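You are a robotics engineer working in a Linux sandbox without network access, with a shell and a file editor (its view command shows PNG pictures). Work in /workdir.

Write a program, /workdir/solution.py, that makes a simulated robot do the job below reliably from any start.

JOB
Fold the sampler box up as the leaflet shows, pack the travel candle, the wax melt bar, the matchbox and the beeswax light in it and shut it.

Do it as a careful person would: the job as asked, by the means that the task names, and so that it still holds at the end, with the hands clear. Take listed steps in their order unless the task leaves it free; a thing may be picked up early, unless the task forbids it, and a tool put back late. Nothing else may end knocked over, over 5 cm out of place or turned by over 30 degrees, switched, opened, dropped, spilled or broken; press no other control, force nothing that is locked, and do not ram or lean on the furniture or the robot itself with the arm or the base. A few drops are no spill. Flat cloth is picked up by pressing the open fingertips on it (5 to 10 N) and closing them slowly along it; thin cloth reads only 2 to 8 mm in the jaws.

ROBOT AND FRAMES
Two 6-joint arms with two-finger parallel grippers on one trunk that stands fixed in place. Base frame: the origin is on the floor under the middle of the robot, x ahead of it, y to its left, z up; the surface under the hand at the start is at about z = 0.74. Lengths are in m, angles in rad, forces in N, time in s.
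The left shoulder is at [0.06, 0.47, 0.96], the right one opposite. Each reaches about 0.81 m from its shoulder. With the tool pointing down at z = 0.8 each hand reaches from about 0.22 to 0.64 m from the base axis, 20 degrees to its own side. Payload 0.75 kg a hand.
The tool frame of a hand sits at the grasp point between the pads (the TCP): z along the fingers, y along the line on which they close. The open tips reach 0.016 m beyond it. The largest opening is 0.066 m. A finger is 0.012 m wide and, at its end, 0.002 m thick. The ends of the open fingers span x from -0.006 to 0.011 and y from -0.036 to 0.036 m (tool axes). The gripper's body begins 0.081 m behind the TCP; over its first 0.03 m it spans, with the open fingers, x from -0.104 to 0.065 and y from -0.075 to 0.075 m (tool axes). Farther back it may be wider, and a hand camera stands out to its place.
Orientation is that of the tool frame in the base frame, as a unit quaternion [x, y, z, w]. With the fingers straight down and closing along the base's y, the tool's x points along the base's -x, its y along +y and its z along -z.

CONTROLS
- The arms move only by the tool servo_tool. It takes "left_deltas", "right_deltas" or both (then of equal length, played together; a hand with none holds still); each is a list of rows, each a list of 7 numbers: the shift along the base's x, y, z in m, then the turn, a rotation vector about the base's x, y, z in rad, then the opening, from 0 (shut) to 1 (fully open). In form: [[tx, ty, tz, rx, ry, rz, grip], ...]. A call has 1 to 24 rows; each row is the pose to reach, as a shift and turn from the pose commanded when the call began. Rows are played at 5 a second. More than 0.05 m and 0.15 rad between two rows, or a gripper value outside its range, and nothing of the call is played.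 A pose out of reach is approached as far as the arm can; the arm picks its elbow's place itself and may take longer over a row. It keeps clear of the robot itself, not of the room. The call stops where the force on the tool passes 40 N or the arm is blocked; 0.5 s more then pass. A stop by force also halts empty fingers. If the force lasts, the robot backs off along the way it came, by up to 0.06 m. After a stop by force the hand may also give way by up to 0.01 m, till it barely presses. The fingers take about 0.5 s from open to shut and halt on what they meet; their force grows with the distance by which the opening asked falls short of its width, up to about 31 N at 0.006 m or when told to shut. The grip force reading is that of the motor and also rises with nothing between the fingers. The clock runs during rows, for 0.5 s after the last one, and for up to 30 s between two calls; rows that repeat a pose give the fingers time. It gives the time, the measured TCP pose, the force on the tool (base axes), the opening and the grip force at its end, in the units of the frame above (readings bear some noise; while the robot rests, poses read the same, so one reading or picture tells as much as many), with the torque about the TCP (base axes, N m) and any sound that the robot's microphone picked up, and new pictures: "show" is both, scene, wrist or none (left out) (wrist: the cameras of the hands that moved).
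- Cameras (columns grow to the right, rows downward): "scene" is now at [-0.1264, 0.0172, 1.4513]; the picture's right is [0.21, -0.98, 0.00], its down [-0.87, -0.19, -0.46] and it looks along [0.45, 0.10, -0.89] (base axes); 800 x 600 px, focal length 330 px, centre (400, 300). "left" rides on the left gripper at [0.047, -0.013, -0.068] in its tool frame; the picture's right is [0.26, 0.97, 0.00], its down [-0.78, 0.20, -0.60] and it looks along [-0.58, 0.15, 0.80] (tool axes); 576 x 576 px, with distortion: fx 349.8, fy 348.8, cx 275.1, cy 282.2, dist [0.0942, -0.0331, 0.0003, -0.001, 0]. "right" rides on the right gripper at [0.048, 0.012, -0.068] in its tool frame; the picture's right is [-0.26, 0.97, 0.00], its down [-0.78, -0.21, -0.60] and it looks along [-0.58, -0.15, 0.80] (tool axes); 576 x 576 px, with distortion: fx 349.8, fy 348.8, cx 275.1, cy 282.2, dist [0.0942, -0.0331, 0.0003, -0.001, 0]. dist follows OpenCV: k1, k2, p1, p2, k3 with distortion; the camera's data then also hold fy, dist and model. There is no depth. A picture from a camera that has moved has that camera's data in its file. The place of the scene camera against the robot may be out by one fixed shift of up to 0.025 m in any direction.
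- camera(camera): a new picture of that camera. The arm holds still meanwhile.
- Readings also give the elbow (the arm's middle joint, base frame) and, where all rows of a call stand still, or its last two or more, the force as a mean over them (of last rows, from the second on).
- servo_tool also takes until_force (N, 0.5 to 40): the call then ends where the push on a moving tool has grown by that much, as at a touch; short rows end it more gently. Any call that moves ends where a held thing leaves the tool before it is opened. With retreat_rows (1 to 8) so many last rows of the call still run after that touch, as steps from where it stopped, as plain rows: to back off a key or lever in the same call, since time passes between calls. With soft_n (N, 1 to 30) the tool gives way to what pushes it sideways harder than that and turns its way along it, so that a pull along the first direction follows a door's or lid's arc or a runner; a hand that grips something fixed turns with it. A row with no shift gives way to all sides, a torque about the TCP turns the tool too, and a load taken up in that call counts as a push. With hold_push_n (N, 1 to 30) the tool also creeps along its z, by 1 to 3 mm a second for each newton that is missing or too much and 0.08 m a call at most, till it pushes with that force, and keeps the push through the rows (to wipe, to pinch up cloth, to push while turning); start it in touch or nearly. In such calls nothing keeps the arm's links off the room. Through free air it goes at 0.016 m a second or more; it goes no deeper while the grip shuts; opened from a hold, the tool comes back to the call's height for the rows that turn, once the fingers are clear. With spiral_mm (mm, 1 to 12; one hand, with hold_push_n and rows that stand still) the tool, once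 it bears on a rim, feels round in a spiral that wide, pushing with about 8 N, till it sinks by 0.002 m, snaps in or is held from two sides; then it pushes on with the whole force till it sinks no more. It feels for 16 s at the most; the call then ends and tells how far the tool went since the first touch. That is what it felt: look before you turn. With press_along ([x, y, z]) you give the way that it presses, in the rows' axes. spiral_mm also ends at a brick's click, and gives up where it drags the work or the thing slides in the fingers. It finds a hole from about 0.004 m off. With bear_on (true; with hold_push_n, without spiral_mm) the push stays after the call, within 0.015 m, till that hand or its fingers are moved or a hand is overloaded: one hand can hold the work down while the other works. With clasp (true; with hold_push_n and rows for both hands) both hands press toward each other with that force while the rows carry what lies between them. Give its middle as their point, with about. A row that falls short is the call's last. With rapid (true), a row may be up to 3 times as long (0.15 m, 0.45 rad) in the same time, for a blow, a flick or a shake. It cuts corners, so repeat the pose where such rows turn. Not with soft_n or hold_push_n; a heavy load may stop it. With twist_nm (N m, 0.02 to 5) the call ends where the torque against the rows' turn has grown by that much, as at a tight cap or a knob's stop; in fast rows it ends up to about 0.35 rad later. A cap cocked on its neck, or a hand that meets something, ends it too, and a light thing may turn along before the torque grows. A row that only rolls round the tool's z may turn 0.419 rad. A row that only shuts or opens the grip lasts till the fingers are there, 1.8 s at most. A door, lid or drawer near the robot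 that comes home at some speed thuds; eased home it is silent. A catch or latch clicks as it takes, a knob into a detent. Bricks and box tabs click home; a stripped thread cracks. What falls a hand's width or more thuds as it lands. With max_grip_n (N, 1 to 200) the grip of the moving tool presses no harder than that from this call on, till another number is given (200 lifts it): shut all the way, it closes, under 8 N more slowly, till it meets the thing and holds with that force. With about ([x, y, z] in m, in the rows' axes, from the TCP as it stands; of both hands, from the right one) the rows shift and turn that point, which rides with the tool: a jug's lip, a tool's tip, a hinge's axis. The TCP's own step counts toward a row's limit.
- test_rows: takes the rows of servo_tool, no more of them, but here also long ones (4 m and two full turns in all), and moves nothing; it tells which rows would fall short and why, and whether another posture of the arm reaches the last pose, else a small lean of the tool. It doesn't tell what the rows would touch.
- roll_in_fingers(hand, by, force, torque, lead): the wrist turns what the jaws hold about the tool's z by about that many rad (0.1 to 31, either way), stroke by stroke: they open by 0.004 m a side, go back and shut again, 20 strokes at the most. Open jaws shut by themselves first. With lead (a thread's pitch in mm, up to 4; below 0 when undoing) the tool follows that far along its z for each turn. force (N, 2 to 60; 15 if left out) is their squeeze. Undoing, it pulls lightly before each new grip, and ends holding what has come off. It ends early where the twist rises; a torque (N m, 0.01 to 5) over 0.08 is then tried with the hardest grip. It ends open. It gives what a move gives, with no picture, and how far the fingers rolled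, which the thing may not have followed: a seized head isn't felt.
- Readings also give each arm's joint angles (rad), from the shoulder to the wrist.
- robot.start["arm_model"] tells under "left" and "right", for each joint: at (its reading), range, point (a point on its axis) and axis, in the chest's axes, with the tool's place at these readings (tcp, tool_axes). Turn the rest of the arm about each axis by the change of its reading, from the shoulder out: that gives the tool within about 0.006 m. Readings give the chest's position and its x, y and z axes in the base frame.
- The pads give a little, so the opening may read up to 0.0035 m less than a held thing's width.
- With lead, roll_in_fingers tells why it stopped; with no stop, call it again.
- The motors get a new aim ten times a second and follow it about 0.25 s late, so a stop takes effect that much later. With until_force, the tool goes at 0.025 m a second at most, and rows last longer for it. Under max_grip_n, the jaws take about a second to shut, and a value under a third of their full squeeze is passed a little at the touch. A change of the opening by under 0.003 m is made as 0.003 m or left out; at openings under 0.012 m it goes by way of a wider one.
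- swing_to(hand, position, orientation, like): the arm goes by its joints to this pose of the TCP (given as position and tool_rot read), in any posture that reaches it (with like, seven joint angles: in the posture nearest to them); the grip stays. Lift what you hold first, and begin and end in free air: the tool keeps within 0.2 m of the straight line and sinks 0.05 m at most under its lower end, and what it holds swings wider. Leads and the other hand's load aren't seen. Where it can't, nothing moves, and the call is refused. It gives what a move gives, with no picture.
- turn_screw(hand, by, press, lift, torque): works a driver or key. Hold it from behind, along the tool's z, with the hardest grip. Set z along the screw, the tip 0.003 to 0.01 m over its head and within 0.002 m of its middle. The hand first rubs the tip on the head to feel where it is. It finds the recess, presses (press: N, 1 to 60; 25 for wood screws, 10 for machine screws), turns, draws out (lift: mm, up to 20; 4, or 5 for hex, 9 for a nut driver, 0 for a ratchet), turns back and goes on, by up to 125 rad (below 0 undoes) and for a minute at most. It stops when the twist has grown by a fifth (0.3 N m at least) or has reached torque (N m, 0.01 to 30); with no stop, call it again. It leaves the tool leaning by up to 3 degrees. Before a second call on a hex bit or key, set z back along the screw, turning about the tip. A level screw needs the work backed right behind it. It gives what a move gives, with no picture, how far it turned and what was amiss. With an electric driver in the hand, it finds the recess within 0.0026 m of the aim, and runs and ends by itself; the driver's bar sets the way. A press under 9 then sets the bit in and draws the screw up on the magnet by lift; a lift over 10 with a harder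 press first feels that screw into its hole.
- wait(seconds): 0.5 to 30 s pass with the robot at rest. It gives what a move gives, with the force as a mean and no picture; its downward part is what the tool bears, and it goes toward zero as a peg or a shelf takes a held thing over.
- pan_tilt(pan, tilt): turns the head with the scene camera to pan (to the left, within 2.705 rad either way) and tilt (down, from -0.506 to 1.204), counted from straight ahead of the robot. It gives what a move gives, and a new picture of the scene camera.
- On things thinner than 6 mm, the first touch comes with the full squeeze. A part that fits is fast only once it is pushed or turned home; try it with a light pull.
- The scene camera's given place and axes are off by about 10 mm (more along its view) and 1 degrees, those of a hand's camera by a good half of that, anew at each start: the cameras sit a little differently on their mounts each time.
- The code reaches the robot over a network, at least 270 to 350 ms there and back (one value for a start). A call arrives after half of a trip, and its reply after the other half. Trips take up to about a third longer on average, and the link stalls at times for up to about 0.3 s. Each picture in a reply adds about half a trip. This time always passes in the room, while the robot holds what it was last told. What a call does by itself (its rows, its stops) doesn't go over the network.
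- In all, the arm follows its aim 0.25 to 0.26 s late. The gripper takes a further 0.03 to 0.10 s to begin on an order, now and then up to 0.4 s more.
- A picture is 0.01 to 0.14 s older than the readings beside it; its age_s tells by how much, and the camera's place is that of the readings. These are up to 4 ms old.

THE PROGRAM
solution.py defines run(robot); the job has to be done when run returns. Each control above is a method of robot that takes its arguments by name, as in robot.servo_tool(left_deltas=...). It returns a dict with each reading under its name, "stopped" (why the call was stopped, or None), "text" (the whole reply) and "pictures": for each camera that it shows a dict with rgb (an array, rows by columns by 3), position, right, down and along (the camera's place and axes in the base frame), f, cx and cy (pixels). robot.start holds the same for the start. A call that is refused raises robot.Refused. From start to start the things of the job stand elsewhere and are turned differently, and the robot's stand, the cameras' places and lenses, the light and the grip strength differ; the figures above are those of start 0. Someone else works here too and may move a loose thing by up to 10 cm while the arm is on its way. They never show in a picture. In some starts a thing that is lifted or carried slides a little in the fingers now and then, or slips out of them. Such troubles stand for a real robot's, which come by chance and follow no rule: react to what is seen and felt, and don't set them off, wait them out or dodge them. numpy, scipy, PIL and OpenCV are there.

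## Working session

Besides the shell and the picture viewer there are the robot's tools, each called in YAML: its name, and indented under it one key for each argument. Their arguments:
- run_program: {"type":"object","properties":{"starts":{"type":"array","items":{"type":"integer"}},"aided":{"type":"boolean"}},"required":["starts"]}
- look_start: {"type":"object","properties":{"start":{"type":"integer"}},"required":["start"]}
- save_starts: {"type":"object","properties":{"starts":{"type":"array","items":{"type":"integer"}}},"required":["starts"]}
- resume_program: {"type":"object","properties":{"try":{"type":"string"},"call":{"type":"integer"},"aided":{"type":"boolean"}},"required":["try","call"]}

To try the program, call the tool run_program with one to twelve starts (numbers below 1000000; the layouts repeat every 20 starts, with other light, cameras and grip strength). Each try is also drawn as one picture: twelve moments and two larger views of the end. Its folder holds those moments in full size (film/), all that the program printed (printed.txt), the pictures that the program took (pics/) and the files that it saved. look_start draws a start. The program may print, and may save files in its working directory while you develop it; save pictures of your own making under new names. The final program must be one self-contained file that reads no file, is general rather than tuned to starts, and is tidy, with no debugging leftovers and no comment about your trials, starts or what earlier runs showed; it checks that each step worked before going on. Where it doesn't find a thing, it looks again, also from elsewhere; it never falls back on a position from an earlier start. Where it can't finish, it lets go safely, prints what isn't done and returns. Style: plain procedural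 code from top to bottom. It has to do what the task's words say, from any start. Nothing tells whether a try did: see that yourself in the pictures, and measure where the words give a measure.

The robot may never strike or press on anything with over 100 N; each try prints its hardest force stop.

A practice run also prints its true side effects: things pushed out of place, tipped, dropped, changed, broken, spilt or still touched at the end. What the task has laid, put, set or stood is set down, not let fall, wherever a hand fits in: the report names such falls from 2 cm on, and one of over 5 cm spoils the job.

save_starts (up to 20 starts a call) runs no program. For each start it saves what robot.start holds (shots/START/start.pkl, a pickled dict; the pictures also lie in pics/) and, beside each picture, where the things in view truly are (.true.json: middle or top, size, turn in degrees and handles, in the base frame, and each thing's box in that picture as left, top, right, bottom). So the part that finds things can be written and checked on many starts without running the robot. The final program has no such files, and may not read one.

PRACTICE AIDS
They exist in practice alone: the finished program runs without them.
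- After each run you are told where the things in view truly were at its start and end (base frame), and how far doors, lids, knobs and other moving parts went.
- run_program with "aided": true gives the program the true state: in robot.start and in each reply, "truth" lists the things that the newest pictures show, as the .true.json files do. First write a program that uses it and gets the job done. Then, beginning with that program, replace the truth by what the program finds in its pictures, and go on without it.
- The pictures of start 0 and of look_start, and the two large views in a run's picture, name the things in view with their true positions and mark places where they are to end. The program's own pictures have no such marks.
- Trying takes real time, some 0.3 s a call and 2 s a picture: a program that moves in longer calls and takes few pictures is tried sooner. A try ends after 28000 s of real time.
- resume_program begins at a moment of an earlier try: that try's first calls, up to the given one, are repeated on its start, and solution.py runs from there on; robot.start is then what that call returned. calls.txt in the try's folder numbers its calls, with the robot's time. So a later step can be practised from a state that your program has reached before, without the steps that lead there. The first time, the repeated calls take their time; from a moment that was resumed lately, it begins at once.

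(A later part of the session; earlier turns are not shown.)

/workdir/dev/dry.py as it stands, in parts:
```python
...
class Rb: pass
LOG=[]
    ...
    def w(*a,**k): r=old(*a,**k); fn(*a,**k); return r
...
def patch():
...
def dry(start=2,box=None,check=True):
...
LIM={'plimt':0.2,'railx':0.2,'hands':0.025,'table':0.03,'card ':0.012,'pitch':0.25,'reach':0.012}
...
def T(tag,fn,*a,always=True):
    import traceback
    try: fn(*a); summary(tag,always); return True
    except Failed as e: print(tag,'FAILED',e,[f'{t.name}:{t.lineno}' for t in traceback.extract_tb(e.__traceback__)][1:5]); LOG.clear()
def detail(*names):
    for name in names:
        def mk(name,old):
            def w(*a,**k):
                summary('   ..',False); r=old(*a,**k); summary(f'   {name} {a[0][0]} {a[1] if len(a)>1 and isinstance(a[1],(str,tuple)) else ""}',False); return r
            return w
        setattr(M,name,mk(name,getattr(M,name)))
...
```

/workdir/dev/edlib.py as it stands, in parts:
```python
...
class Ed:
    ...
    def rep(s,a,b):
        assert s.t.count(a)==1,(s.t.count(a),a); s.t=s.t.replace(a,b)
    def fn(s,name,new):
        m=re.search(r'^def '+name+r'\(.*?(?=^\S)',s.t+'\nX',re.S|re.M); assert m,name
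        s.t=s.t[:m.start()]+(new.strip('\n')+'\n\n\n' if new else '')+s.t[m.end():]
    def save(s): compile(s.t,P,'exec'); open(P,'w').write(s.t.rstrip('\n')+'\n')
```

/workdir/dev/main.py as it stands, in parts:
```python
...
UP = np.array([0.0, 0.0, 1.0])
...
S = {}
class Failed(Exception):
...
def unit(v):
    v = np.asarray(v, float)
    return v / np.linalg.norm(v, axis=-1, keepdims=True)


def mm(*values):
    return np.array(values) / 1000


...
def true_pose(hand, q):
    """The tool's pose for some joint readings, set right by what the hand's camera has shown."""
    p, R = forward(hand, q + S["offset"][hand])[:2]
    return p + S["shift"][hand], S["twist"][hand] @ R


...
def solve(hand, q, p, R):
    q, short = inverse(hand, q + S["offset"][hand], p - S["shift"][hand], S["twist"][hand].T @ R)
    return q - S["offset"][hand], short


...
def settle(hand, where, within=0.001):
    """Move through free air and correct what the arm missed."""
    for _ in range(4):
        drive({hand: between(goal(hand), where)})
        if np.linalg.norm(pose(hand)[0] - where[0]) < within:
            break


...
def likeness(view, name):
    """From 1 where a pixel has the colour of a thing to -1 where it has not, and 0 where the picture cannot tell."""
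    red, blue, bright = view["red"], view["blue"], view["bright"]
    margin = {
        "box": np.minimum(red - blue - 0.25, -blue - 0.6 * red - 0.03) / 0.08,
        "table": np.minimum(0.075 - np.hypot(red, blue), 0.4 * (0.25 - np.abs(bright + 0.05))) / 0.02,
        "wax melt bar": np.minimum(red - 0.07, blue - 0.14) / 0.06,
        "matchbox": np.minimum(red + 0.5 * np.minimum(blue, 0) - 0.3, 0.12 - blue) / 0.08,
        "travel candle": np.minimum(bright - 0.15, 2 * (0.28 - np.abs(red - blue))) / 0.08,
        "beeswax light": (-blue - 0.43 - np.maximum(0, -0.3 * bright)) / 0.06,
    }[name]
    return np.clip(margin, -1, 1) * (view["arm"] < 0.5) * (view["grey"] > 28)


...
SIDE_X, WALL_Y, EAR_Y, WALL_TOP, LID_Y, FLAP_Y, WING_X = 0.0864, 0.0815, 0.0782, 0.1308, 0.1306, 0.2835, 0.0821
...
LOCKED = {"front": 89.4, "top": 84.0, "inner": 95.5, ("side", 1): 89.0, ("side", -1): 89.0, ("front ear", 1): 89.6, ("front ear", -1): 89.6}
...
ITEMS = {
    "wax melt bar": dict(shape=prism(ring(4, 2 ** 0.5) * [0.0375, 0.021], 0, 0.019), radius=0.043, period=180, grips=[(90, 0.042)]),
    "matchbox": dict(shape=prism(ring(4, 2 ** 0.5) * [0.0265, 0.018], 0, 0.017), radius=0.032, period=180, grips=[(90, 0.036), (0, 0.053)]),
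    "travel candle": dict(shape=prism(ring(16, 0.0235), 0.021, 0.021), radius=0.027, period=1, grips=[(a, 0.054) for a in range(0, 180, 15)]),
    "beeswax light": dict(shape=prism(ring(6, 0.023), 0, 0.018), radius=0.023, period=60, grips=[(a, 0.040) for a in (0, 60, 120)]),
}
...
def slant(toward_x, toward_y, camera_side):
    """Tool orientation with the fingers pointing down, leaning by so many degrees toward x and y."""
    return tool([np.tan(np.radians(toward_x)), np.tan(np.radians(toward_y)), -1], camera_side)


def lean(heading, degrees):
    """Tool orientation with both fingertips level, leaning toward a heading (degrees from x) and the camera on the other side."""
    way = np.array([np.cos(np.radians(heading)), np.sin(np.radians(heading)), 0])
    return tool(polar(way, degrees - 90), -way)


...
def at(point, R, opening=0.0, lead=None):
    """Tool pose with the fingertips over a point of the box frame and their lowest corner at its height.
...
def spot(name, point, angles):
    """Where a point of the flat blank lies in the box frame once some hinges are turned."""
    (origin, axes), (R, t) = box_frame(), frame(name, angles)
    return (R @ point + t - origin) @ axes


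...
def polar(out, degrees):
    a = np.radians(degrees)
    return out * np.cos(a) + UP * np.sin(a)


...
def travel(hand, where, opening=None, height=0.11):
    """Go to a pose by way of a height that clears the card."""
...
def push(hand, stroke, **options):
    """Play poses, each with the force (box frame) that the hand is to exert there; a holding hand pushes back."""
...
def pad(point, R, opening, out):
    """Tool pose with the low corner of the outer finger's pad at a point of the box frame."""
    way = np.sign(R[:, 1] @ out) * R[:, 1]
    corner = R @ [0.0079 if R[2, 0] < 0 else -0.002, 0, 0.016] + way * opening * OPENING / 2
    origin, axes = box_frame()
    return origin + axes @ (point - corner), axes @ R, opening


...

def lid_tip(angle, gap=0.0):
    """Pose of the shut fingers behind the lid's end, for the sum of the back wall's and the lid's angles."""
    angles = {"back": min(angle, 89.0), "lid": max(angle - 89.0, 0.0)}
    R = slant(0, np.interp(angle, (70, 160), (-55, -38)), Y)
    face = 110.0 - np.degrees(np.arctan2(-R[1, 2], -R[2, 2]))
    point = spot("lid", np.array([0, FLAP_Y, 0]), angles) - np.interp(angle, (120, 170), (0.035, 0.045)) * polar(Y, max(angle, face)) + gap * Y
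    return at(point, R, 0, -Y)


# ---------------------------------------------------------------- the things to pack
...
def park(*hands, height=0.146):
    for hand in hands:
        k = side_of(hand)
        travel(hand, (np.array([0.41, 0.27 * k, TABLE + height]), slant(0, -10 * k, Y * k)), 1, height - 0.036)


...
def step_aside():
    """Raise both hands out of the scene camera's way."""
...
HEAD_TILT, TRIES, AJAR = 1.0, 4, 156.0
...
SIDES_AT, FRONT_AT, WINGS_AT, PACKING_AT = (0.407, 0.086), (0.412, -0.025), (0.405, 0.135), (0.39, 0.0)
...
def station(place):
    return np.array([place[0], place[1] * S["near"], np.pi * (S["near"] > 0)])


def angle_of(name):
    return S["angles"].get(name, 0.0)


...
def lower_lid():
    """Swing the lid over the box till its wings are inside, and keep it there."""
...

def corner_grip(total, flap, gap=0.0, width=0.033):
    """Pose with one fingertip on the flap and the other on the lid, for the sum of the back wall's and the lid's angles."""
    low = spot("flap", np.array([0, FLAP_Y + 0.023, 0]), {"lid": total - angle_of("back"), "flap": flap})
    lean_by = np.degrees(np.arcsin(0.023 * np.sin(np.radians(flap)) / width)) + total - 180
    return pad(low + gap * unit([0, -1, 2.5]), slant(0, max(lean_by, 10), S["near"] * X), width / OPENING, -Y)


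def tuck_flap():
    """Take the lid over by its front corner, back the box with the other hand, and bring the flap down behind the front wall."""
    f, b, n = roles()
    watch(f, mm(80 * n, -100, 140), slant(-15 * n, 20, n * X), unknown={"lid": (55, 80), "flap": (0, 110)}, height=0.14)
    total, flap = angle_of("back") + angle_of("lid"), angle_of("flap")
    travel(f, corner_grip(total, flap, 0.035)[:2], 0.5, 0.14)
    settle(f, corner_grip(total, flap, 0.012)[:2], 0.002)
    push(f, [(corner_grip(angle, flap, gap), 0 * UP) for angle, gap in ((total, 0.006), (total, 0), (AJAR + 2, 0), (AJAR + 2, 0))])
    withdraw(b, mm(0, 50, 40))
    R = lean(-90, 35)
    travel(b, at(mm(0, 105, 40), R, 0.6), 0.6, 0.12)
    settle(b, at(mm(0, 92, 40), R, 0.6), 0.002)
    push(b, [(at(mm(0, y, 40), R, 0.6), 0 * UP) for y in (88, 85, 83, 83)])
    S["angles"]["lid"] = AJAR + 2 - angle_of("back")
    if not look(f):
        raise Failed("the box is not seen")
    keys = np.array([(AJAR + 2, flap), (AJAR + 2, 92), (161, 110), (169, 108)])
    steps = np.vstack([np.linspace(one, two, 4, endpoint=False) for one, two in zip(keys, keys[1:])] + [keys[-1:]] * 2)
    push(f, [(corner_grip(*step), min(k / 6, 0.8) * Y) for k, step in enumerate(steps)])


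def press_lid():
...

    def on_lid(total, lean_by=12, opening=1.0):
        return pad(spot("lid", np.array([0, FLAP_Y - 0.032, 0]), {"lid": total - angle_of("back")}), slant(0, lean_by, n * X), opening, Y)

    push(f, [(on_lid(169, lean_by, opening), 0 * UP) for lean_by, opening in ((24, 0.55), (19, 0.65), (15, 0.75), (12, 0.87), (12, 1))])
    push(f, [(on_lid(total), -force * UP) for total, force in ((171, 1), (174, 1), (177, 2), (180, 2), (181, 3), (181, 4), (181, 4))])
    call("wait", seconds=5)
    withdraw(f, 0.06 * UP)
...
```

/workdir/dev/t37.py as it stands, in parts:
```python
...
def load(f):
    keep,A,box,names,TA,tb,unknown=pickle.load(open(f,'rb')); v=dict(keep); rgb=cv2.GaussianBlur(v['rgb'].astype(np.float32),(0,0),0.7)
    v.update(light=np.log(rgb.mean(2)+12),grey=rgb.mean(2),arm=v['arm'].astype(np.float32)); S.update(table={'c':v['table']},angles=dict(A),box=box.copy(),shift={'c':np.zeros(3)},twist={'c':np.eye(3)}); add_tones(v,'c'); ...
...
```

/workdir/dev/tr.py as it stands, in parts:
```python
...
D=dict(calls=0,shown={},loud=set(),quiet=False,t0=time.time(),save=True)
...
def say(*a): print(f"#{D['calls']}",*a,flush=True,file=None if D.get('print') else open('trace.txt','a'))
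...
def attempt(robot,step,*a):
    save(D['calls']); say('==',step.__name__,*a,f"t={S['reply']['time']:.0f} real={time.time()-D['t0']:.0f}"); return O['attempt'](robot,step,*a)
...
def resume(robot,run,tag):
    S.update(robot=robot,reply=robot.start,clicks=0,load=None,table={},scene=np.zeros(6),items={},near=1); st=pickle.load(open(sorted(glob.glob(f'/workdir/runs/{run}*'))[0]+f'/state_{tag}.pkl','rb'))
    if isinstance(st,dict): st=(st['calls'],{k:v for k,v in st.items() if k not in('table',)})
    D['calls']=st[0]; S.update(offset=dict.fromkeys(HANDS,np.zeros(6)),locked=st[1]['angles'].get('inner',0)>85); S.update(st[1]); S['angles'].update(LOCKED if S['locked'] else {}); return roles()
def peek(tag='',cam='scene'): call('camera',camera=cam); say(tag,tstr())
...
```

```bash
cd /workdir/dev; cat t53.py; echo ------; cat t35.py; echo ------; cat dry.py; echo -----; cat t54.py; echo ----; cat edlib.py; cat mont.py; cat t30.py
```

```text
import sys; sys.path.insert(0,'/workdir/dev')
from dry import *
patch(); detail('square_side','seat'); LIM.update(railx=0.2,table=0.03,hands=0.06); LIM['card ']=0.01; LIM['pitch']=0.4
M.pushing=lambda h,w,*a:true_pose(h,solve(h,S['goal'][h],*w[:2])[0])+w[2:]
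for st in (2,12):
    f,b,n=dry(st); S["box"]=station(FRONT_AT); S['angles'].update({('side',1):85,('side',-1):85,('front ear',1):88,('front ear',-1):88,('back ear',1):85,('back ear',-1):85,'front':50,'top':50,'inner':24})
    park(f,b); hold(b, mm(0, 35, 2.8), lean(90, -34), 13, 0); LOG.clear(); S['angles'].update(front=89,top=70,inner=110)
    T('roll',M.roll,f,b)
------
import sys; sys.path.insert(0,'/workdir/dev')
from dry import *
patch(); detail('pry','sweep','raise_front','roll','lift_lid','swing_ear','watch'); LIM.update(railx=0.17,table=0.02,hands=0.045); LIM['card ']=0.004
M.pushing=lambda h,w,*a:true_pose(h,solve(h,S['goal'][h],*w[:2])[0])+w[2:]
dry(2); S["box"]=station(SIDES_AT)
a,b=map(int,sys.argv[1:3])
for i,(name,fn,*x) in enumerate(M.STEPS):
    if i<5 or i>=b or (x and x[0] in ITEMS): continue
    S['check']=i>=a; S['box']=station({5:SIDES_AT,6:SIDES_AT,7:FRONT_AT,8:FRONT_AT,9:WINGS_AT}.get(i,PACKING_AT))
    if i>=a: T(name,fn,*x)
    else:
        import io,contextlib
        with contextlib.redirect_stdout(io.StringIO()): fn(*x)
        LOG.clear()
------
"""dev only: clearances and dry runs of main.py"""
import main as M, pickle, json, sys
from main import *
from scipy.spatial import cKDTree
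def _hull(A,B,n=14):
    A,B=np.array(A,float),np.array(B,float); out=[]
    for k in np.linspace(0,1,n):
        Q=A+(B-A)*k
        for a,b in zip(Q,np.roll(Q,-1,0)): out+=list(np.linspace(a,b,max(2,int(np.linalg.norm(b-a)/6)+1)))
    return np.array(out)
def _box(x0,x1,y0,y1,z0,z1):
    g=[np.linspace(a,b,int(abs(b-a)/7)+2) for a,b in((x0,x1),(y0,y1),(z0,z1))]
    P=np.stack(np.meshgrid(*g,indexing='ij'),-1); m=np.ones(P.shape[:3],bool); m[1:-1,1:-1,1:-1]=False; return P[m]
_rect=lambda x0,x1,y0,y1,z:[(x0,y0,z),(x1,y0,z),(x1,y1,z),(x0,y1,z)]
FINGER=np.vstack([_hull(_rect(-2,7.9,0,2.1,16),_rect(-29,28,4,24,-56),19),_hull(_rect(-29,28,4,24,-56),_rect(-22,22,3,23,-81),5)])
BODY={'rail':_box(-26,26,-76,76,-108,-81),'plate':_box(-44,-26,-30,30,-110,-92),'motor':_box(-48,14,-20,20,-146,-108),
 'cam':np.vstack([_box(40,65,-24,24,-102,-76),_box(26,45,-18,18,-100,-90)]),
 'd405':np.vstack([_hull([(-72,-22,-122),(-72,22,-122),(-88,22,-148),(-88,-22,-148)],[(-112,-22,-100),(-112,22,-100),(-130,22,-128),(-130,-22,-128)],8),_box(-75,-48,-20,20,-146,-122)]),
 'wrist':_box(-28,28,-28,28,-200,-146)}
def cloud(hand,q,grip):
    p,R=true_pose(hand,q); pts=forward(hand,q)[2]; w=grip*OPENING*500
    parts={'finger':np.vstack([(FINGER+[0,w,0])*[1,s,1] for s in(1,-1)]),**BODY}
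    out={k:p+v/1000@R.T for k,v in parts.items()}
    a=unit(pts[2]-pts[4]); u=unit(np.cross(a,UP)); v=np.cross(a,u)
    out['forearm']=np.array([pts[4]+a*t+0.033*(u*np.cos(k)+v*np.sin(k)) for t in np.arange(0,0.2,0.015) for k in np.arange(0,6.28,0.5)])
    return out
def panel_dist(P,angles):
    R,t=fold(angles); best=(9,None)
    for i,n in enumerate(NAMES):
        L=(P-t[i])@R[i]; o=cv2.convexHull(PANELS[n]['outline'].astype(np.float32))[:,0]; sd=unit(np.roll(o,-1,0)-o)
        d=-(sd[:,0]*(L[:,1:2]-o[:,1])-sd[:,1]*(L[:,:1]-o[:,0])).min(1); z=np.abs(L[:,2]-CARD/2)-CARD/2
        dist=np.where((d>0)|(z>0),np.hypot(np.maximum(d,0),np.maximum(z,0)),np.maximum(d,z)).min()
        if dist<best[0]: best=(dist,n)
    return best
def gaps(qs,grips,angles):
    C={h:cloud(h,qs[h],grips[h]) for h in HANDS}; out={}
    lab={h:np.array([k for k,v in C[h].items() for _ in v]) for h in HANDS}; A,B=[np.vstack(list(C[h].values())) for h in HANDS]
    d,i=cKDTree(B).query(A,distance_upper_bound=0.06); k=d.argmin()
    out['hands']=(min(d[k],0.06),f"{lab['left'][k]}/{lab['right'][min(i[k],len(B)-1)]}")
    for h in HANDS:
        body=np.vstack([v for k,v in C[h].items() if k!='finger']); l=lab[h][len(C[h]['finger']):]; k=body[:,2].argmin()
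        out['table '+h[0]]=(body[k,2]-TABLE,l[k]); low=body[body[:,2]<TABLE+0.26]
        if len(low): out['card '+h[0]]=panel_dist(low[::2],angles)
    return out

class Rb: pass
LOG=[]
def note(e):
    f=sys._getframe(2); names=[]
    while f and len(names)<6:
        if f.f_code.co_filename.endswith('main.py'): names.append((f.f_code.co_name,f.f_lineno))
        f=f.f_back
    w=names[0][0] if names else ''; names=[n for n in names if n[0] not in('travel','push','settle','shut_fingers')]; w+=f':{names[0][1]}' if names else ''
    LOG.append({k:(v[0],f'{v[1]} {w}'.strip()) for k,v in e.items()})
def fake_drive(paths,touch=False,**o):
    rows=schedule(paths); S['ncalls']+=(len(rows)+23)//24; S['nrows']+=len(rows)
    for k,row in enumerate(rows):
        for h,st in row.items():
            S['command'][h],S['goal'][h],S['side'][h],S['grip'][h]=st
            q=S['goal'][h]; pts=forward(h,q)[2]; p,R=forward(h,q)[:2]
            lo,hi=S['arm'][h]['range'].T; g=np.minimum(q-lo,hi-q)
            note({'plimt '+h[0]:(g.min(),f'j{g.argmin()}'),'pitch '+h[0]:(abs(q[4]),''),'reach '+h[0]:(0.608-np.linalg.norm(pts[4]-pts[1]),''),'railx '+h[0]:(min((p+R@[0,y,-0.095])[0] for y in(-0.076,0.076)),'')})
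        if S['check'] and (k%3==0 or k==len(rows)-1): note({a:(v[0],f'{v[1]} {k}/{len(rows)}') for a,v in gaps(S['goal'],S['grip'],S['angles']).items()})
def after(name,fn):
    old=getattr(M,name)
    def w(*a,**k): r=old(*a,**k); fn(*a,**k); return r
    setattr(M,name,w)
def patch():
    M.drive=fake_drive; M.joints=lambda h:S['goal'][h] if h in S['goal'] else np.array(S['reply'][h+'_joint angles'])[JOINTS]
    M.look=lambda *a,**k:True; M.pose=goal; M.call=lambda *a,**k:None; M.spy=lambda *a:0.0; M.holds=lambda *a:True
    after('pry',lambda h,name,edge,R,end,*a:S['angles'].update({k:min(0.45*v,M.angle_of(k)+18) if v>30 else 0.4*v for k,v in end.items()}))
    after('sweep',lambda h,name,edge,R,end,*a:S['angles'].update({name:0.6*end}))
    after('swing_ear',lambda h,name,end:S['angles'].update({name:88}))
    after('raise_front',lambda h:S['angles'].update(front=52,top=50,inner=24))
    after('roll',lambda *h:S.update(clicks=2) or S['angles'].update(front=90,top=90,inner=90))
    after('withdraw',lambda h,way:S['angles'].update(back=89,lid=84,flap=92) if abs(way[1]+0.04)<1e-6 else None)
    after('lift_lid',lambda h,*a:S['angles'].update(back=22,lid=10))
def dry(start=2,box=None,check=True):
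    r=Rb(); r.start=pickle.load(open(f'/workdir/shots/{start}/start.pkl','rb')); begin(r); t={}
    for cam in ('scene','left','right'): t.update({x['name']:x for x in json.load(open(f'/workdir/shots/{start}/pics/000_{cam}.true.json'))['things']})
    T=lambda n:np.r_[t[n]['centre'][:2],np.radians(t[n]['yaw'])]
    S.update(box=T('sampler box') if box is None else np.r_[box[:2],np.radians(box[2])],check=check,ncalls=0,nrows=0,items={n:T(n) for n in ITEMS if n in t},things=t); LOG.clear()
    S['near']=1 if np.cos(S['box'][2])<0 else -1
    S['room']=np.ones((341,341)); change=way_to(station(SIDES_AT))
    S["busy"] = M.clearance(footprint(box_parts(), [S["box"] + share * change for share in shares(change)] + [station(FRONT_AT)]))
    step_aside(); LOG.clear()
    return roles()
LIM={'plimt':0.2,'railx':0.2,'hands':0.025,'table':0.03,'card ':0.012,'pitch':0.25,'reach':0.012}
def summary(tag='',always=True):
    worst={}
    for e in LOG:
        for k,v in e.items():
            if k not in worst or v[0]<worst[k][0]: worst[k]=v
    LOG.clear(); s=' '.join(f"{k}={v[0]*(57.3 if k[0]=='p' else 1000):.0f}({v[1]})" for k,v in sorted(worst.items()) if v[0]<LIM[k[:5]])
    if s or always: print(tag,'|',s)
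def T(tag,fn,*a,always=True):
    import traceback
    try: fn(*a); summary(tag,always); return True
    except Failed as e: print(tag,'FAILED',e,[f'{t.name}:{t.lineno}' for t in traceback.extract_tb(e.__traceback__)][1:5]); LOG.clear()
def detail(*names):
    for name in names:
        def mk(name,old):
            def w(*a,**k):
                summary('   ..',False); r=old(*a,**k); summary(f'   {name} {a[0][0]} {a[1] if len(a)>1 and isinstance(a[1],(str,tuple)) else ""}',False); return r
            return w
        setattr(M,name,mk(name,getattr(M,name)))
def short(n): return n if isinstance(n,str) else n[0].replace('front ','f').replace('back ','b')+('+' if n[1]>0 else '-')
def synth(hand,where=None):
    for h in HANDS: S['reply'][h+'_width']=S['grip'][h]*OPENING
    p,R=goal(hand); gp,gR=S['given'][hand]
    v=make_view(S['robot'].start['pictures'][hand]); v.update(p=p+R@gp,R=R@gR,tcp=p); mark_arms(v,hand); return v
def quality(v,angles,names,target=None):
    e=visible_edges(v,angles); prior=np.r_[0.01,0.01,0.04,0.01,0.01,0.004,[10.0]*len(names)]
    def f(x):
        R,t=fold({**angles,**{n:angles.get(n,0)+d for n,d in zip(names,x[6:])}})
        return (project(corrected(v,x),np.einsum('nij,nj->ni',R[e['panel']],e['flat'])+t[e['panel']])*e['normal']).sum(1)
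    x=np.zeros(len(prior)); J=np.stack([(f(x+d)-f(x))/0.01 for d in np.diag(prior)*0.01],1); w=np.where(e['crease'],0.2,1)/4.0**2
    sd=np.sqrt(np.diag(np.linalg.inv(J.T@(J*w[:,None])+np.eye(len(x)))))*prior
    cut=[(np.isin(e['panel'],family([n]))&~e['crease']).sum() for n in names]
    return (~e['crease']).sum(),e['crease'].sum(),sd,cut
def qlook(hand,unknown=None,first=False):
    names=list(unknown or {}); c,k,sd,cut=quality(synth(hand),S['angles'],names)
    f=sys._getframe(1)
    while f.f_code.co_name in('watch','hold','w'): f=f.f_back
    s=f"{f.f_code.co_name}:{f.f_lineno} {hand[0]} cut={c} crease={k} yaw={sd[2]*57.3:.1f} xyz={(sd[3:6]*1000).round(1)} "+' '.join(f"{short(n)}@{M.angle_of(n):.0f}:{a:.1f}[{m}]" for n,a,m in zip(names,sd[6:],cut))
    if s!=S.get('lastq'): print(s)
    S['lastq']=s; return True
-----
import sys,glob; sys.path.insert(0,'/workdir/dev')
from dry import *
run=glob.glob(f'/workdir/runs/{sys.argv[1]}')[0]; a,b=int(sys.argv[2]),int(sys.argv[3])
st=pickle.load(open(run+f'/state_{sys.argv[4] if len(sys.argv)>4 else a}.pkl','rb'))[1]; S.update(st)
log=pickle.load(open(run+'/log.pkl','rb'))
o,B=box_frame(); last={}
print(run,S['box'].round(3),{short(k):round(v) for k,v in S['angles'].items() if k in('lid','flap','back')})
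for c,h,cmd,q,F,Mo,side,g in log:
    if a<=c<=b and (h not in last or np.abs(last[h]-q).max()>0.004):
        last[h]=q
        p,R=true_pose(h,q); pg,Rg=true_pose(h,g)
        print(c,h[0],'tip',((p+R@[0.003,0,0.016]-o)@B*1000).round(),'goal',((pg+Rg@[0.003,0,0.016]-o)@B*1000).round(),'F',(F@B).round())
----
import re
P='/workdir/dev/main.py'
class Ed:
    def __init__(s): s.t=open(P).read()
    def rep(s,a,b):
        assert s.t.count(a)==1,(s.t.count(a),a); s.t=s.t.replace(a,b)
    def fn(s,name,new):
        m=re.search(r'^def '+name+r'\(.*?(?=^\S)',s.t+'\nX',re.S|re.M); assert m,name
        s.t=s.t[:m.start()]+(new.strip('\n')+'\n\n\n' if new else '')+s.t[m.end():]
    def save(s): compile(s.t,P,'exec'); open(P,'w').write(s.t.rstrip('\n')+'\n')
import sys,glob,cv2,numpy as np
# usage: mont.py rundir(or 'last') cols scale names...
d=sys.argv[1]
if d=='last': d=sorted(glob.glob('/workdir/runs/*'))[-1]
elif not d.startswith('/'): d=glob.glob('/workdir/runs/'+d+'*')[0]
cols=int(sys.argv[2]); sc=float(sys.argv[3]); names=sys.argv[4:]
fs=[]
for n in names:
    if n.startswith('last'):
        fs+=sorted(glob.glob(d+'/pics/*.png'))[-int(n[4:]):]
    else: fs+=sorted(glob.glob(d+'/pics/'+n+'*.png')) or sorted(glob.glob(d+'/'+n+'*.png')) or sorted(glob.glob(d+'/'+n+'*.jpg'))
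ims=[]
for f in fs:
    im=cv2.imread(f)
    if im.shape[:2]==(600,800): im=im[100:484,208:592]
    im=cv2.resize(im,(576,576),interpolation=cv2.INTER_CUBIC)
    im=(255*(im/255.)**0.75).astype(np.uint8)
    im=cv2.resize(im,None,fx=sc,fy=sc,interpolation=cv2.INTER_AREA if sc<1 else cv2.INTER_CUBIC)
    cv2.putText(im,f.split('/')[-1][:-4],(4,16),0,0.55,(0,255,255),2); ims.append(im)
while len(ims)%cols: ims.append(ims[0]*0)
cv2.imwrite('/workdir/pics/m.png',np.vstack([np.hstack(ims[r:r+cols]) for r in range(0,len(ims),cols)]))
import sys; sys.path.insert(0,'/workdir/dev')
from dry import *
patch(); LIM.update(railx=0.17,table=0.018,hands=0.0); LIM["card "]=-9
for start in map(int,sys.argv[1:]):
    dry(start,check=False); print('start',start,S['box'].round(2))
    for name,fn,*a in M.STEPS[1:]:
        if a and a[0] in ITEMS and a[0] not in S['items']: continue
        T(name,fn,*a,always=False)
    print(S['ncalls'],S['nrows'])
```

```bash
cd /workdir/runs; ls -d 11[0-2]*; for s in 13 14 3; do echo == $s; sed -n '/== shut_lid/,$p' 112_start$s*/trace.txt | cut -c1-190 | head -32; done
```

```text
110_start12
111_start12
112_start10
112_start11
112_start13
112_start14
112_start15
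112_start2
112_start3
112_start5
112_start6
112_start8
== 13
#511 == shut_lid t=1154 real=1507
#524 look r 0.94 r=(-0 0 -0) d=(-3 5 2) back=0/-0 lid=0/0 T:front=89 fear-=90 box=(388 0 0 179) 
#537 look r 0.89 r=(0 0 0) d=(5 6 0) flap=64/62  
#551 look r 0.95 r=(0 -0 1) d=(1 -4 -0) back=17 lid=13/14 T:top=83 inner=96 
#572 look l 0.90 r=(-1 -1 0) d=(-3 -1 6) lid=64/64 flap=62/61 T:back=90 box=(398 1 0 179) 
#591 look l 0.92 r=(-0 0 -0) d=(6 -5 0) lid=85/50 T:back=49 flap=54 bear+=86 box=(390 12 0 -180)  !back=94/49 !flap=90/54
#591 == step_aside t=1345 real=1767
#593  
#593 saved z
== 14
#574 == shut_lid t=1227 real=1658
#590 look l 0.93 r=(0 0 0) d=(-2 -4 2) back=0/-0 lid=0/0 T: box=(394 -5 0 -1) 
#600 look l 0.97 r=(-0 0 -0) d=(1 -6 2) flap=64/64 T:bear+=86 
#613 look l 0.94 r=(0 -0 -0) d=(1 1 -1) back=17 lid=15/16 T:top=83 inner=96 flap=61 
#633 look r 0.87 r=(-0 -0 -1) d=(-1 2 3) lid=67/66 flap=58/61 T:back=90 box=(393 -8 0 0) 
#650 look r 0.87 r=(0 -1 -0) d=(1 7 -5) lid=88/93 T:flap=87 bear+=90 bear-=90 box=(395 -16 0 1) 
#650 == step_aside t=1409 real=1883
#652  
#652 saved z
== 3
#609 == shut_lid t=1350 real=1765
#625 look r 0.90 r=(-0 0 -0) d=(-4 5 1) back=0/0 lid=0/-0 T: box=(390 3 0 -180) 
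#637 look r 0.94 r=(0 0 0) d=(-1 2 2) flap=61/62  
#653 look r 0.93 r=(-0 -0 0) d=(3 -1 -2) back=19 lid=14/14 T:top=83 inner=96 flap=59 
#674 look l 0.88 r=(-0 -1 1) d=(-2 1 4) lid=66/66 flap=58/59 T: box=(390 8 0 180) 
#694 look l 0.78 r=(0 -1 0) d=(8 -14 -9) lid=56/65 T:back=83 bear+=89 bear-=89 box=(382 23 0 -180)  !back=93/83 !flap=87/58
#694 shut lid: the lid stays ajar
#698 find_box 0.22 (386 25 -180) T:lid=50
#698 find_box 0.21 (386 25 -180) 
#698 find_box 0.31 (380 65 -169) 
#698 find_box 0.67 (386 21 -179) 
#698 find_box 0.30 (384 14 -182) 
#698 find_box 0.33 (378 24 -177) 
#698 find_box 0.39 (384 24 -179) 
#698 find_box 0.67 (386 21 -179) 
#700 find_box 0.67 (386 21 -179) 
#703 look r 0.94 r=(0 -0 0) d=(3 -0 0) back=51/49 lid=48/50 T:bear+=86 bear-=87  !flap=87/58
#723 look l 0.48 FAILED r=(0 0 2) d=(-0 19 4) lid=59/64 flap=23/74 T:back=53 wing+=88 wing-=91 box=(371 118 0 -159)  !back=90/53
#723 find_box 0.21 (472 8 -165) 
#723 look l 0.44 FAILED r=(0 -1 -3) d=(3 17 2) lid=58/64 flap=43/74   !back=90/53
#725 look l 0.63 r=(0 -0 1) d=(3 17 2) lid=82/63 flap=112/54 T:back=56 box=(368 120 0 -158)  !back=89/56
#736 look l 0.55 FAILED r=(0 -0 0) d=(2 5 -0)  T:back=20 lid=49 flap=101 bear+=81 box=(395 175 0 -171)  !back=89/20 !lid=69/49 !flap=112/101 !bear+=90/81
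#736 find_box 0.35 (431 8 -183) 
#736 look l 0.35 FAILED r=(0 -0 2) d=(1 -6 -1)    !back=90/20 !lid=69/49 !flap=112/101 !bear+=90/81
#736 shut lid: the box is not seen
#740 find_box 0.14 (410 122 -165) 
#740 find_box 0.14 (408 122 -165) 
#740 find_box 0.14 (461 117 -171) 
#740 find_box 0.35 (418 82 -165) 
#740 find_box 0.45 (428 44 -165) 
#740 find_box 0.41 (458 12 -194) 
#740 find_box 0.45 (428 45 -165) 
```

```bash
cd /workdir/dev; cp main.py main_v7.py; cat > e7.py <<'EOF'
from edlib import *
e=Ed()
e.fn('lid_tip','''
def lid_tip(angle, gap=0.0):
    """Pose of the shut fingers behind the lid's end, for the sum of the back wall's and the lid's angles."""
    angles = {"back": min(angle, 89.0), "lid": max(angle - 89.0, 0.0)}
    R = slant(0, np.interp(angle, (70, 160), (-55, -48)), Y)
    face = 110.0 - np.degrees(np.arctan2(-R[1, 2], -R[2, 2]))
    end = spot("lid", np.array([-0.03 * S["near"], FLAP_Y, 0]), angles)
    return at(end - np.interp(angle, (120, 170), (0.035, 0.05)) * polar(Y, max(angle, face)) + gap * Y, R, 0, -Y)
''')
e.fn('corner_grip','''
def corner_grip(total, flap, reach=23.0, gap=0.0):
    """Pose with one fingertip on the lid and the other so many mm down the flap, for the sum of the back wall's and the lid's angles."""
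    low = spot("flap", np.array([0.022 * S["near"], FLAP_Y + reach / 1000, 0]), {"lid": total - angle_of("back"), "flap": flap})
    lean_by = np.degrees(np.arcsin(reach * np.sin(np.radians(flap)) / 33)) + total - 180
    return pad(low + gap * unit([0, -1, 2.5]), slant(0, lean_by, S["near"] * X), 0.5, -Y)
''')
e.rep('''corner_grip(total, flap, 0.035)[:2]''','''corner_grip(total, flap, gap=0.035)[:2]''')
e.rep('''corner_grip(total, flap, 0.012)[:2]''','''corner_grip(total, flap, gap=0.012)[:2]''')
e.rep('''[(corner_grip(angle, flap, gap), 0 * UP)''','''[(corner_grip(angle, flap, gap=gap), 0 * UP)''')
e.rep('''    keys = np.array([(AJAR + 2, flap), (AJAR + 2, 92), (161, 110), (169, 108)])
    steps = np.vstack([np.linspace(one, two, 4, endpoint=False) for one, two in zip(keys, keys[1:])] + [keys[-1:]] * 2)
    push(f, [(corner_grip(*step), min(k / 6, 0.8) * Y) for k, step in enumerate(steps)])
''','''    keys = np.array([(AJAR + 2, flap, 23), (AJAR + 2, 92, 23), (161, 110, 23), (169, 108, 23), (175, 96, 10)])
    steps = np.vstack([np.linspace(one, two, 4, endpoint=False) for one, two in zip(keys, keys[1:])] + [keys[-1:]] * 2)
    push(f, [(corner_grip(*step), np.interp(k, (0, 5, 12, 16), (0, 0.8, 0.8, 0)) * Y - UP * (k > 12)) for k, step in enumerate(steps)])
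''')
e.rep('''    def on_lid(total, lean_by=12, opening=1.0):
        return pad(spot("lid", np.array([0, FLAP_Y - 0.032, 0]), {"lid": total - angle_of("back")}), slant(0, lean_by, n * X), opening, Y)

    push(f, [(on_lid(169, lean_by, opening), 0 * UP) for lean_by, opening in ((24, 0.55), (19, 0.65), (15, 0.75), (12, 0.87), (12, 1))])
    push(f, [(on_lid(total), -force * UP) for total, force in ((171, 1), (174, 1), (177, 2), (180, 2), (181, 3), (181, 4), (181, 4))])
''','''    def on_lid(total, lean_by):
        point = spot("lid", np.array([0.022 * n, FLAP_Y - 0.029, 0]), {"lid": total - angle_of("back")})
        return pad(point, slant(0, lean_by, n * X), 0.5, Y)

    keys = (175, 10, 1), (176.5, 5, 1), (178, 0, 2), (180, -4, 2), (181, -7, 3), (181, -7, 4), (181, -7, 4)
    push(f, [(on_lid(total, lean_by), -force * UP) for total, lean_by, force in keys])
''')
e.rep('''    travel(b, at(mm(0, 105, 40), R, 0.6), 0.6, 0.12)
    settle(b, at(mm(0, 92, 40), R, 0.6), 0.002)
    push(b, [(at(mm(0, y, 40), R, 0.6), 0 * UP) for y in (88, 85, 83, 83)])
''','''    travel(b, at(mm(5 * n, 105, 40), R, 0.8), 0.8, 0.12)
    settle(b, at(mm(5 * n, 92, 40), R, 0.8), 0.002)
    push(b, [(at(mm(5 * n, y, 40), R, 0.8), 0 * UP) for y in (88, 85, 83, 83)])
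''')
e.rep('R = lean(-90, 35)','R = lean(-90, 42)')
e.save()
EOF
python e7.py; cat > t55.py <<'EOF'
import sys; sys.path.insert(0,'/workdir/dev')
from dry import *
patch(); detail('travel','push','settle','clamp','unclamp'); LIM.update(railx=0.17,table=0.03,hands=0.05); LIM['card ']=0.004; LIM['pitch']=0.3
M.pushing=lambda h,w,*a:true_pose(h,solve(h,S['goal'][h],*w[:2])[0])+w[2:]
for st in (2,12):
    print('start',st)
    f,b,n=dry(st); S["box"]=station(PACKING_AT); S['locked']=True
    S['angles'].update(LOCKED); S['angles'].update({('back ear',1):88,('back ear',-1):88,('wing',1):90,('wing',-1):90,'flap':62,'back':17,'lid':14})
    park(f,b); LOG.clear()
    T('lower',M.lower_lid); S['angles']['lid']=66; T('tuck',M.tuck_flap); S['angles'].update(lid=90,flap=90); T('press',M.press_lid)
EOF
python t55.py
```

```text
start 2
lower | 
   travel l (array([0.366     , 0.07701126, 0.89291026]), array([[-1.00000000e+00,  1.19090894e-16, -2.85474463e-17],
       [ 1.22464680e-16,  9.72450951e-01, -2.33107589e-01],
       [ 0.00000000e+00, -2.33107589e-01, -9.72450951e-01]])) | hands=18(rail/d405 3/4 travel:1758)
   settle l (array([0.366     , 0.06846928, 0.87155529]), array([[-1.00000000e+00,  1.19090894e-16, -2.85474463e-17],
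       [ 1.22464680e-16,  9.72450951e-01, -2.33107589e-01],
       [ 0.00000000e+00, -2.33107589e-01, -9.72450951e-01]])) | hands=15(rail/d405 1/2 settle:1759)
   push l  | hands=15(rail/d405 0/5 push:1760)
   push r  | hands=29(rail/d405 0/4 push:975)
tuck | 
   push l  | hands=45(rail/d405 4/5 push:975)
   push r  | hands=45(rail/d405 0/4 push:975)
press | 
start 12
lower | 
   travel r (array([ 0.366     , -0.07701126,  0.89291026]), array([[-1.        ,  0.        ,  0.        ],
       [ 0.        ,  0.97245095,  0.23310759],
       [ 0.        ,  0.23310759, -0.97245095]])) | hands=18(d405/rail 3/4 travel:1758)
   settle r (array([ 0.366     , -0.06846928,  0.87155529]), array([[-1.        ,  0.        ,  0.        ],
       [ 0.        ,  0.97245095,  0.23310759],
       [ 0.        ,  0.23310759, -0.97245095]])) | hands=15(d405/rail 1/2 settle:1759)
   push r  | hands=15(d405/rail 0/5 push:1760)
   push l  | hands=29(d405/rail 0/4 push:975)
tuck | 
   push r  | hands=45(d405/rail 4/5 push:975)
   push l  | hands=45(d405/rail 0/4 push:975)
press | 
```

```bash
cd /workdir/dev; sed -i "s/a\[1\] if len(a)>1 and isinstance(a\[1\],(str,tuple)) else/a[1] if len(a)>1 and isinstance(a[1],(str,tuple)) and isinstance(a[1][0],str) else/" dry.py; python - <<'EOF'
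from edlib import *
e=Ed()
e.rep("R = slant(0, np.interp(angle, (70, 160), (-55, -48)), Y)","R = slant(0, -55, Y)")
e.rep('np.array([-0.03 * S["near"], FLAP_Y, 0])','np.array([-0.036 * S["near"], FLAP_Y, 0])')
e.save()
EOF
python t55.py
```

```text
start 2
lower | 
   travel l  | hands=37(rail/d405 3/4 travel:1758)
   settle l  | hands=34(rail/d405 1/2 settle:1759)
   push l  | hands=34(rail/d405 0/5 push:1760)
   push r  | hands=43(rail/d405 0/4 push:975)
tuck | 
   push l  | hands=45(rail/d405 4/5 push:975)
   push r  | hands=45(rail/d405 0/4 push:975)
press | 
start 12
lower | 
   travel r  | hands=37(d405/rail 3/4 travel:1758)
   settle r  | hands=34(d405/rail 1/2 settle:1759)
   push r  | hands=34(d405/rail 0/5 push:1760)
   push l  | hands=43(d405/rail 0/4 push:975)
tuck | 
   push r  | hands=45(d405/rail 4/5 push:975)
   push l  | hands=45(d405/rail 0/4 push:975)
press | 
```

```bash
cd /workdir/runs; sed -n '/== pack wax/,/== shut_lid/p' 112_start15/trace.txt | cut -c1-200; cat 112_start15/printed.txt | head; echo; sed -n '/== pack wax/,$p' 112_start5/trace.txt | cut -c1-200 | head -40; sed -n '548,556p' 112_start15/calls.txt | cut -c1-260
```

```text
#482 == pack wax melt bar t=1071 real=1491
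#510 == pack matchbox t=1126 real=1547
#529 == pack travel candle t=1167 real=1594
#552 STOP stopped in row 11 (right hand): the held thing left the tool; the comm
#552 pack: the move was stopped: stopped in row 11 (right hand): the held thing left the tool; the commanded pose is now the measured one
#556 find_box 0.84 (395 1 180) T: box=(393 2 0 180)
#556 == pack beeswax light t=1222 real=1656
#573 == shut_lid t=1257 real=1692
pack: the move was stopped: stopped in row 11 (right hand): the held thing left the tool; the commanded pose is now the measured one
shut lid: the box is not seen
shut lid: the move was stopped: stopped in row 2 (left hand): the force on the tool passed its limit at 40 N (the readings are from after the stop); the commanded pose is now the measured one
shut lid: the box is not seen
False

#456 == pack wax melt bar t=1001 real=1403
#484 == pack matchbox t=1054 real=1492
#524 pack: the matchbox cannot be taken upright
#528 find_box 0.88 (398 3 180) T: box=(395 2 0 180)
#564 pack: the matchbox cannot be taken upright
#568 find_box 0.88 (398 5 180) 
#607 pack: the matchbox cannot be taken upright
#607 == recover t=1280 real=1729
#611 find_box 0.88 (397 3 179) 
#612  
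#612 saved z
548 1204.4 s camera
549 1205.8 s servo_tool
550 1207.8 s servo_tool
551 1210.6 s servo_tool
552 1214.1 s servo_tool
553 1216.3 s servo_tool
554 1218.5 s servo_tool
555 1222.5 s servo_tool
556 1222.8 s camera
```

```bash
cd /workdir/dev; python mont.py 112_start15 2 1.0 $(ls ../runs/112_start15/pics | head -0) 2>/dev/null; ls ../runs/112_start15/pics | tail -60 | tr '\n' ' '; ls ../runs/112_start15 | grep -v -e fit -e state; grep -c . ../runs/112_start15/calls.txt
```

```text
604_right.json 604_right.png 606_right.json 606_right.png 614_scene.json 614_scene.png 616_left.json 616_left.png 619_left.json 619_left.png 621_left.json 621_left.png 626_left.json 626_left.png 631_left.json 631_left.png 633_left.json 633_left.png 636_right.json 636_right.png 639_left.json 639_left.png 649_right.json 649_right.png 662_right.json 662_right.png 665_left.json 665_left.png 685_left.json 685_left.png 698_left.json 698_left.png 702_scene.json 702_scene.png 704_scene.json 704_scene.png 707_right.json 707_right.png 710_left.json 710_left.png 724_left.json 724_left.png 734_scene.json 734_scene.png 736_scene.json 736_scene.png 739_right.json 739_right.png 742_left.json 742_left.png 744_left.json 744_left.png 746_left.json 746_left.png 750_scene.json 750_scene.png 752_scene.json 752_scene.png 753_scene.json 753_scene.png calls.txt
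film
film.png
log.pkl
pics
printed.txt
solution.py
trace.txt
views
692
```

```bash
cd /workdir/dev; ls ../runs/112_start15/pics | grep png | awk -F_ '$1>535 && $1<575' | tr '\n' ' '; python mont.py 112_start15 3 0.7 54 55 56; python - <<'EOF'
import pickle,numpy as np
np.set_printoptions(precision=3,suppress=True)
for c in (529,556):
    st=pickle.load(open(f'/workdir/runs/112_start15/state_{c}.pkl','rb'))[1]; print(c,st['items'],st['box'])
st=pickle.load(open(f'/workdir/runs/112_start5/state_484.pkl','rb'))[1]; print(st['items'])
st=pickle.load(open(f'/workdir/runs/112_start5/state_607.pkl','rb'))[1]; print(st['items'])
EOF
```

```text
540_left.png 548_left.png 551_right.png 553_right.png 561_right.png 567_right.png 570_left.png 573_right.png 529 {'wax melt bar': array([ 0.423, -0.027,  3.142]), 'matchbox': array([0.355, 0.04 , 6.283]), 'travel candle': array([ 0.35, -0.41, -0.32]), 'beeswax light': array([0.339, 0.33 , 1.152])} [0.394 0.005 3.135]
556 {'wax melt bar': array([ 0.423, -0.027,  3.142]), 'matchbox': array([0.355, 0.04 , 6.283]), 'travel candle': array([ 0.408, -0.03 ,  0.   ]), 'beeswax light': array([0.339, 0.33 , 1.152])} [0.395 0.001 3.139]
{'wax melt bar': array([ 0.431, -0.028,  3.142]), 'matchbox': array([ 0.59 , -0.33 ,  6.541]), 'travel candle': array([ 0.677, -0.383,  0.   ]), 'beeswax light': array([0.334, 0.33 , 0.987])}
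{'wax melt bar': array([ 0.431, -0.028,  3.142]), 'matchbox': array([ 0.6  , -0.33 ,  0.253]), 'travel candle': array([ 0.677, -0.384,  0.   ]), 'beeswax light': array([0.333, 0.333, 1.1  ])}
```

View /workdir/pics/m.png

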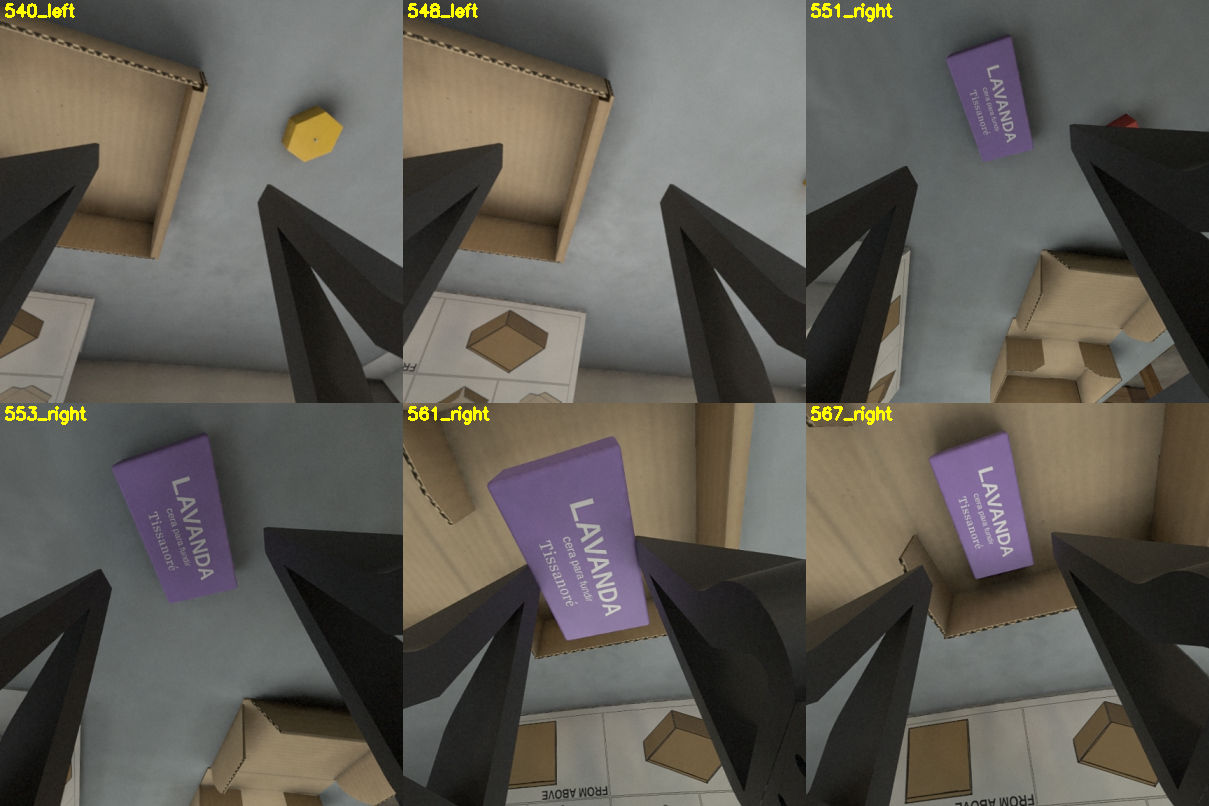

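```bash
cd /workdir/dev; python - <<'EOF'
import cv2,numpy as np
d='/workdir/runs/112_start15/pics/'
a=[cv2.resize(cv2.imread(d+n+'.png'),(400,400)) for n in('604_right','606_right')]
s=cv2.imread(d+'614_scene.png')[150:450,200:700]; s=cv2.resize(s,None,fx=2.0,fy=2.0,interpolation=cv2.INTER_CUBIC)
top=np.hstack(a+[np.zeros((400,200,3),np.uint8)])
cv2.imwrite('/workdir/pics/m.png',np.vstack([top,s]))
EOF
```

```text
(no output)
```

View /workdir/pics/m.png

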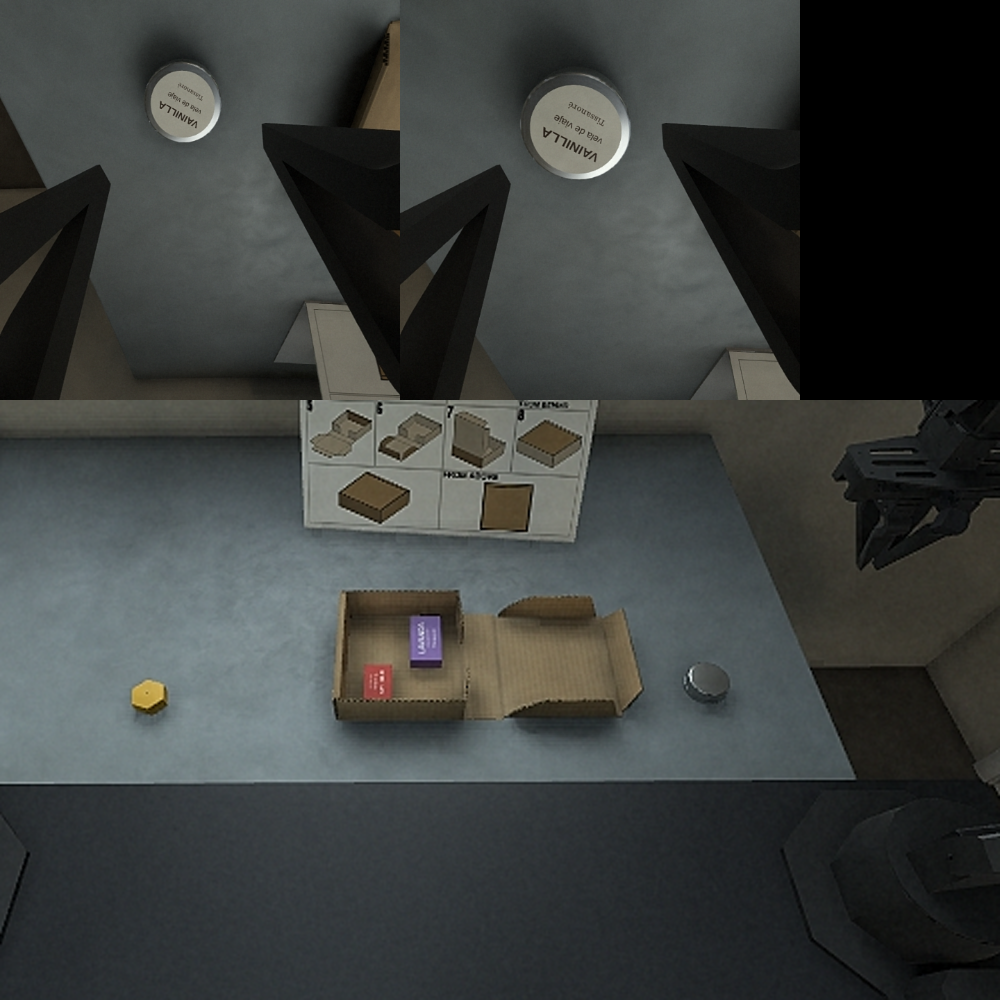

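```bash
cd /workdir/dev; cat >> tr.py <<'EOF'
def auto(robot,*cands):
    """resume from whichever (run, call) has the present robot time"""
    for run,c in cands:
        d=sorted(glob.glob(f'/workdir/runs/{run}'))[0]
        t=[float(l.split()[1]) for l in open(d+'/calls.txt') if l.split()[0]==str(c)]
        if t and abs(t[0]-robot.start['time'])<1.2:
            r=resume(robot,run,c); S.setdefault('packed',set(ITEMS) if 'back' in S['angles'] else set()); say('resumed',run,c); return (run,c)+r
    raise RuntimeError(f"no candidate for {robot.start['time']}")
EOF
sed -i "s#sorted(glob.glob(f'/workdir/runs/{run}\*'))\[0\]+f'/state_{tag}.pkl'#(glob.glob(f'/workdir/runs/{run}') or sorted(glob.glob(f'/workdir/runs/{run}*')))[0]+f'/state_{tag}.pkl'#" tr.py; grep -n "state_{tag}" tr.py | cut -c1-50
python - <<'EOF'
from edlib import *
e=Ed()
e.rep('''        "travel candle": np.minimum(bright - 0.15, 2 * (0.28 - np.abs(red - blue))) / 0.08,''','''        "travel candle": np.min([bright - 0.15, 2 * (0.28 - np.abs(red - blue)), 2 * (0.16 - blue)], 0) / 0.08,''')
e.save()
EOF
cat > ../solution.py <<'EOF'
import sys; sys.path.insert(0,'/workdir/dev')
from tr import *
@guarded
def run(robot):
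    run,c,f,b,n=auto(robot,('112_start13',551),('112_start3',653),('112_start14',613))
    D.update(loud={'tuck_flap','press_lid'},chunk=4,camera='scene'); M.TRIES=1
    def rest(): lower_lid(); tuck_flap(); press_lid()
    print(attempt(robot,rest)); step_aside(); peek()
EOF
grep -E "^(551|653|613) " ../runs/112_start{13,3,14}/calls.txt
```

```text
82:    pickle.dump((D['calls'],{k:(v.astype(np.flo
87:    S.update(robot=robot,reply=robot.start,clic
../runs/112_start13/calls.txt:551 1247.7 s camera
../runs/112_start3/calls.txt:551 1235.2 s servo_tool
../runs/112_start3/calls.txt:613 1358.1 s servo_tool
../runs/112_start3/calls.txt:653 1445.6 s camera
../runs/112_start14/calls.txt:551 1184.5 s servo_tool
../runs/112_start14/calls.txt:613 1318.2 s camera
```

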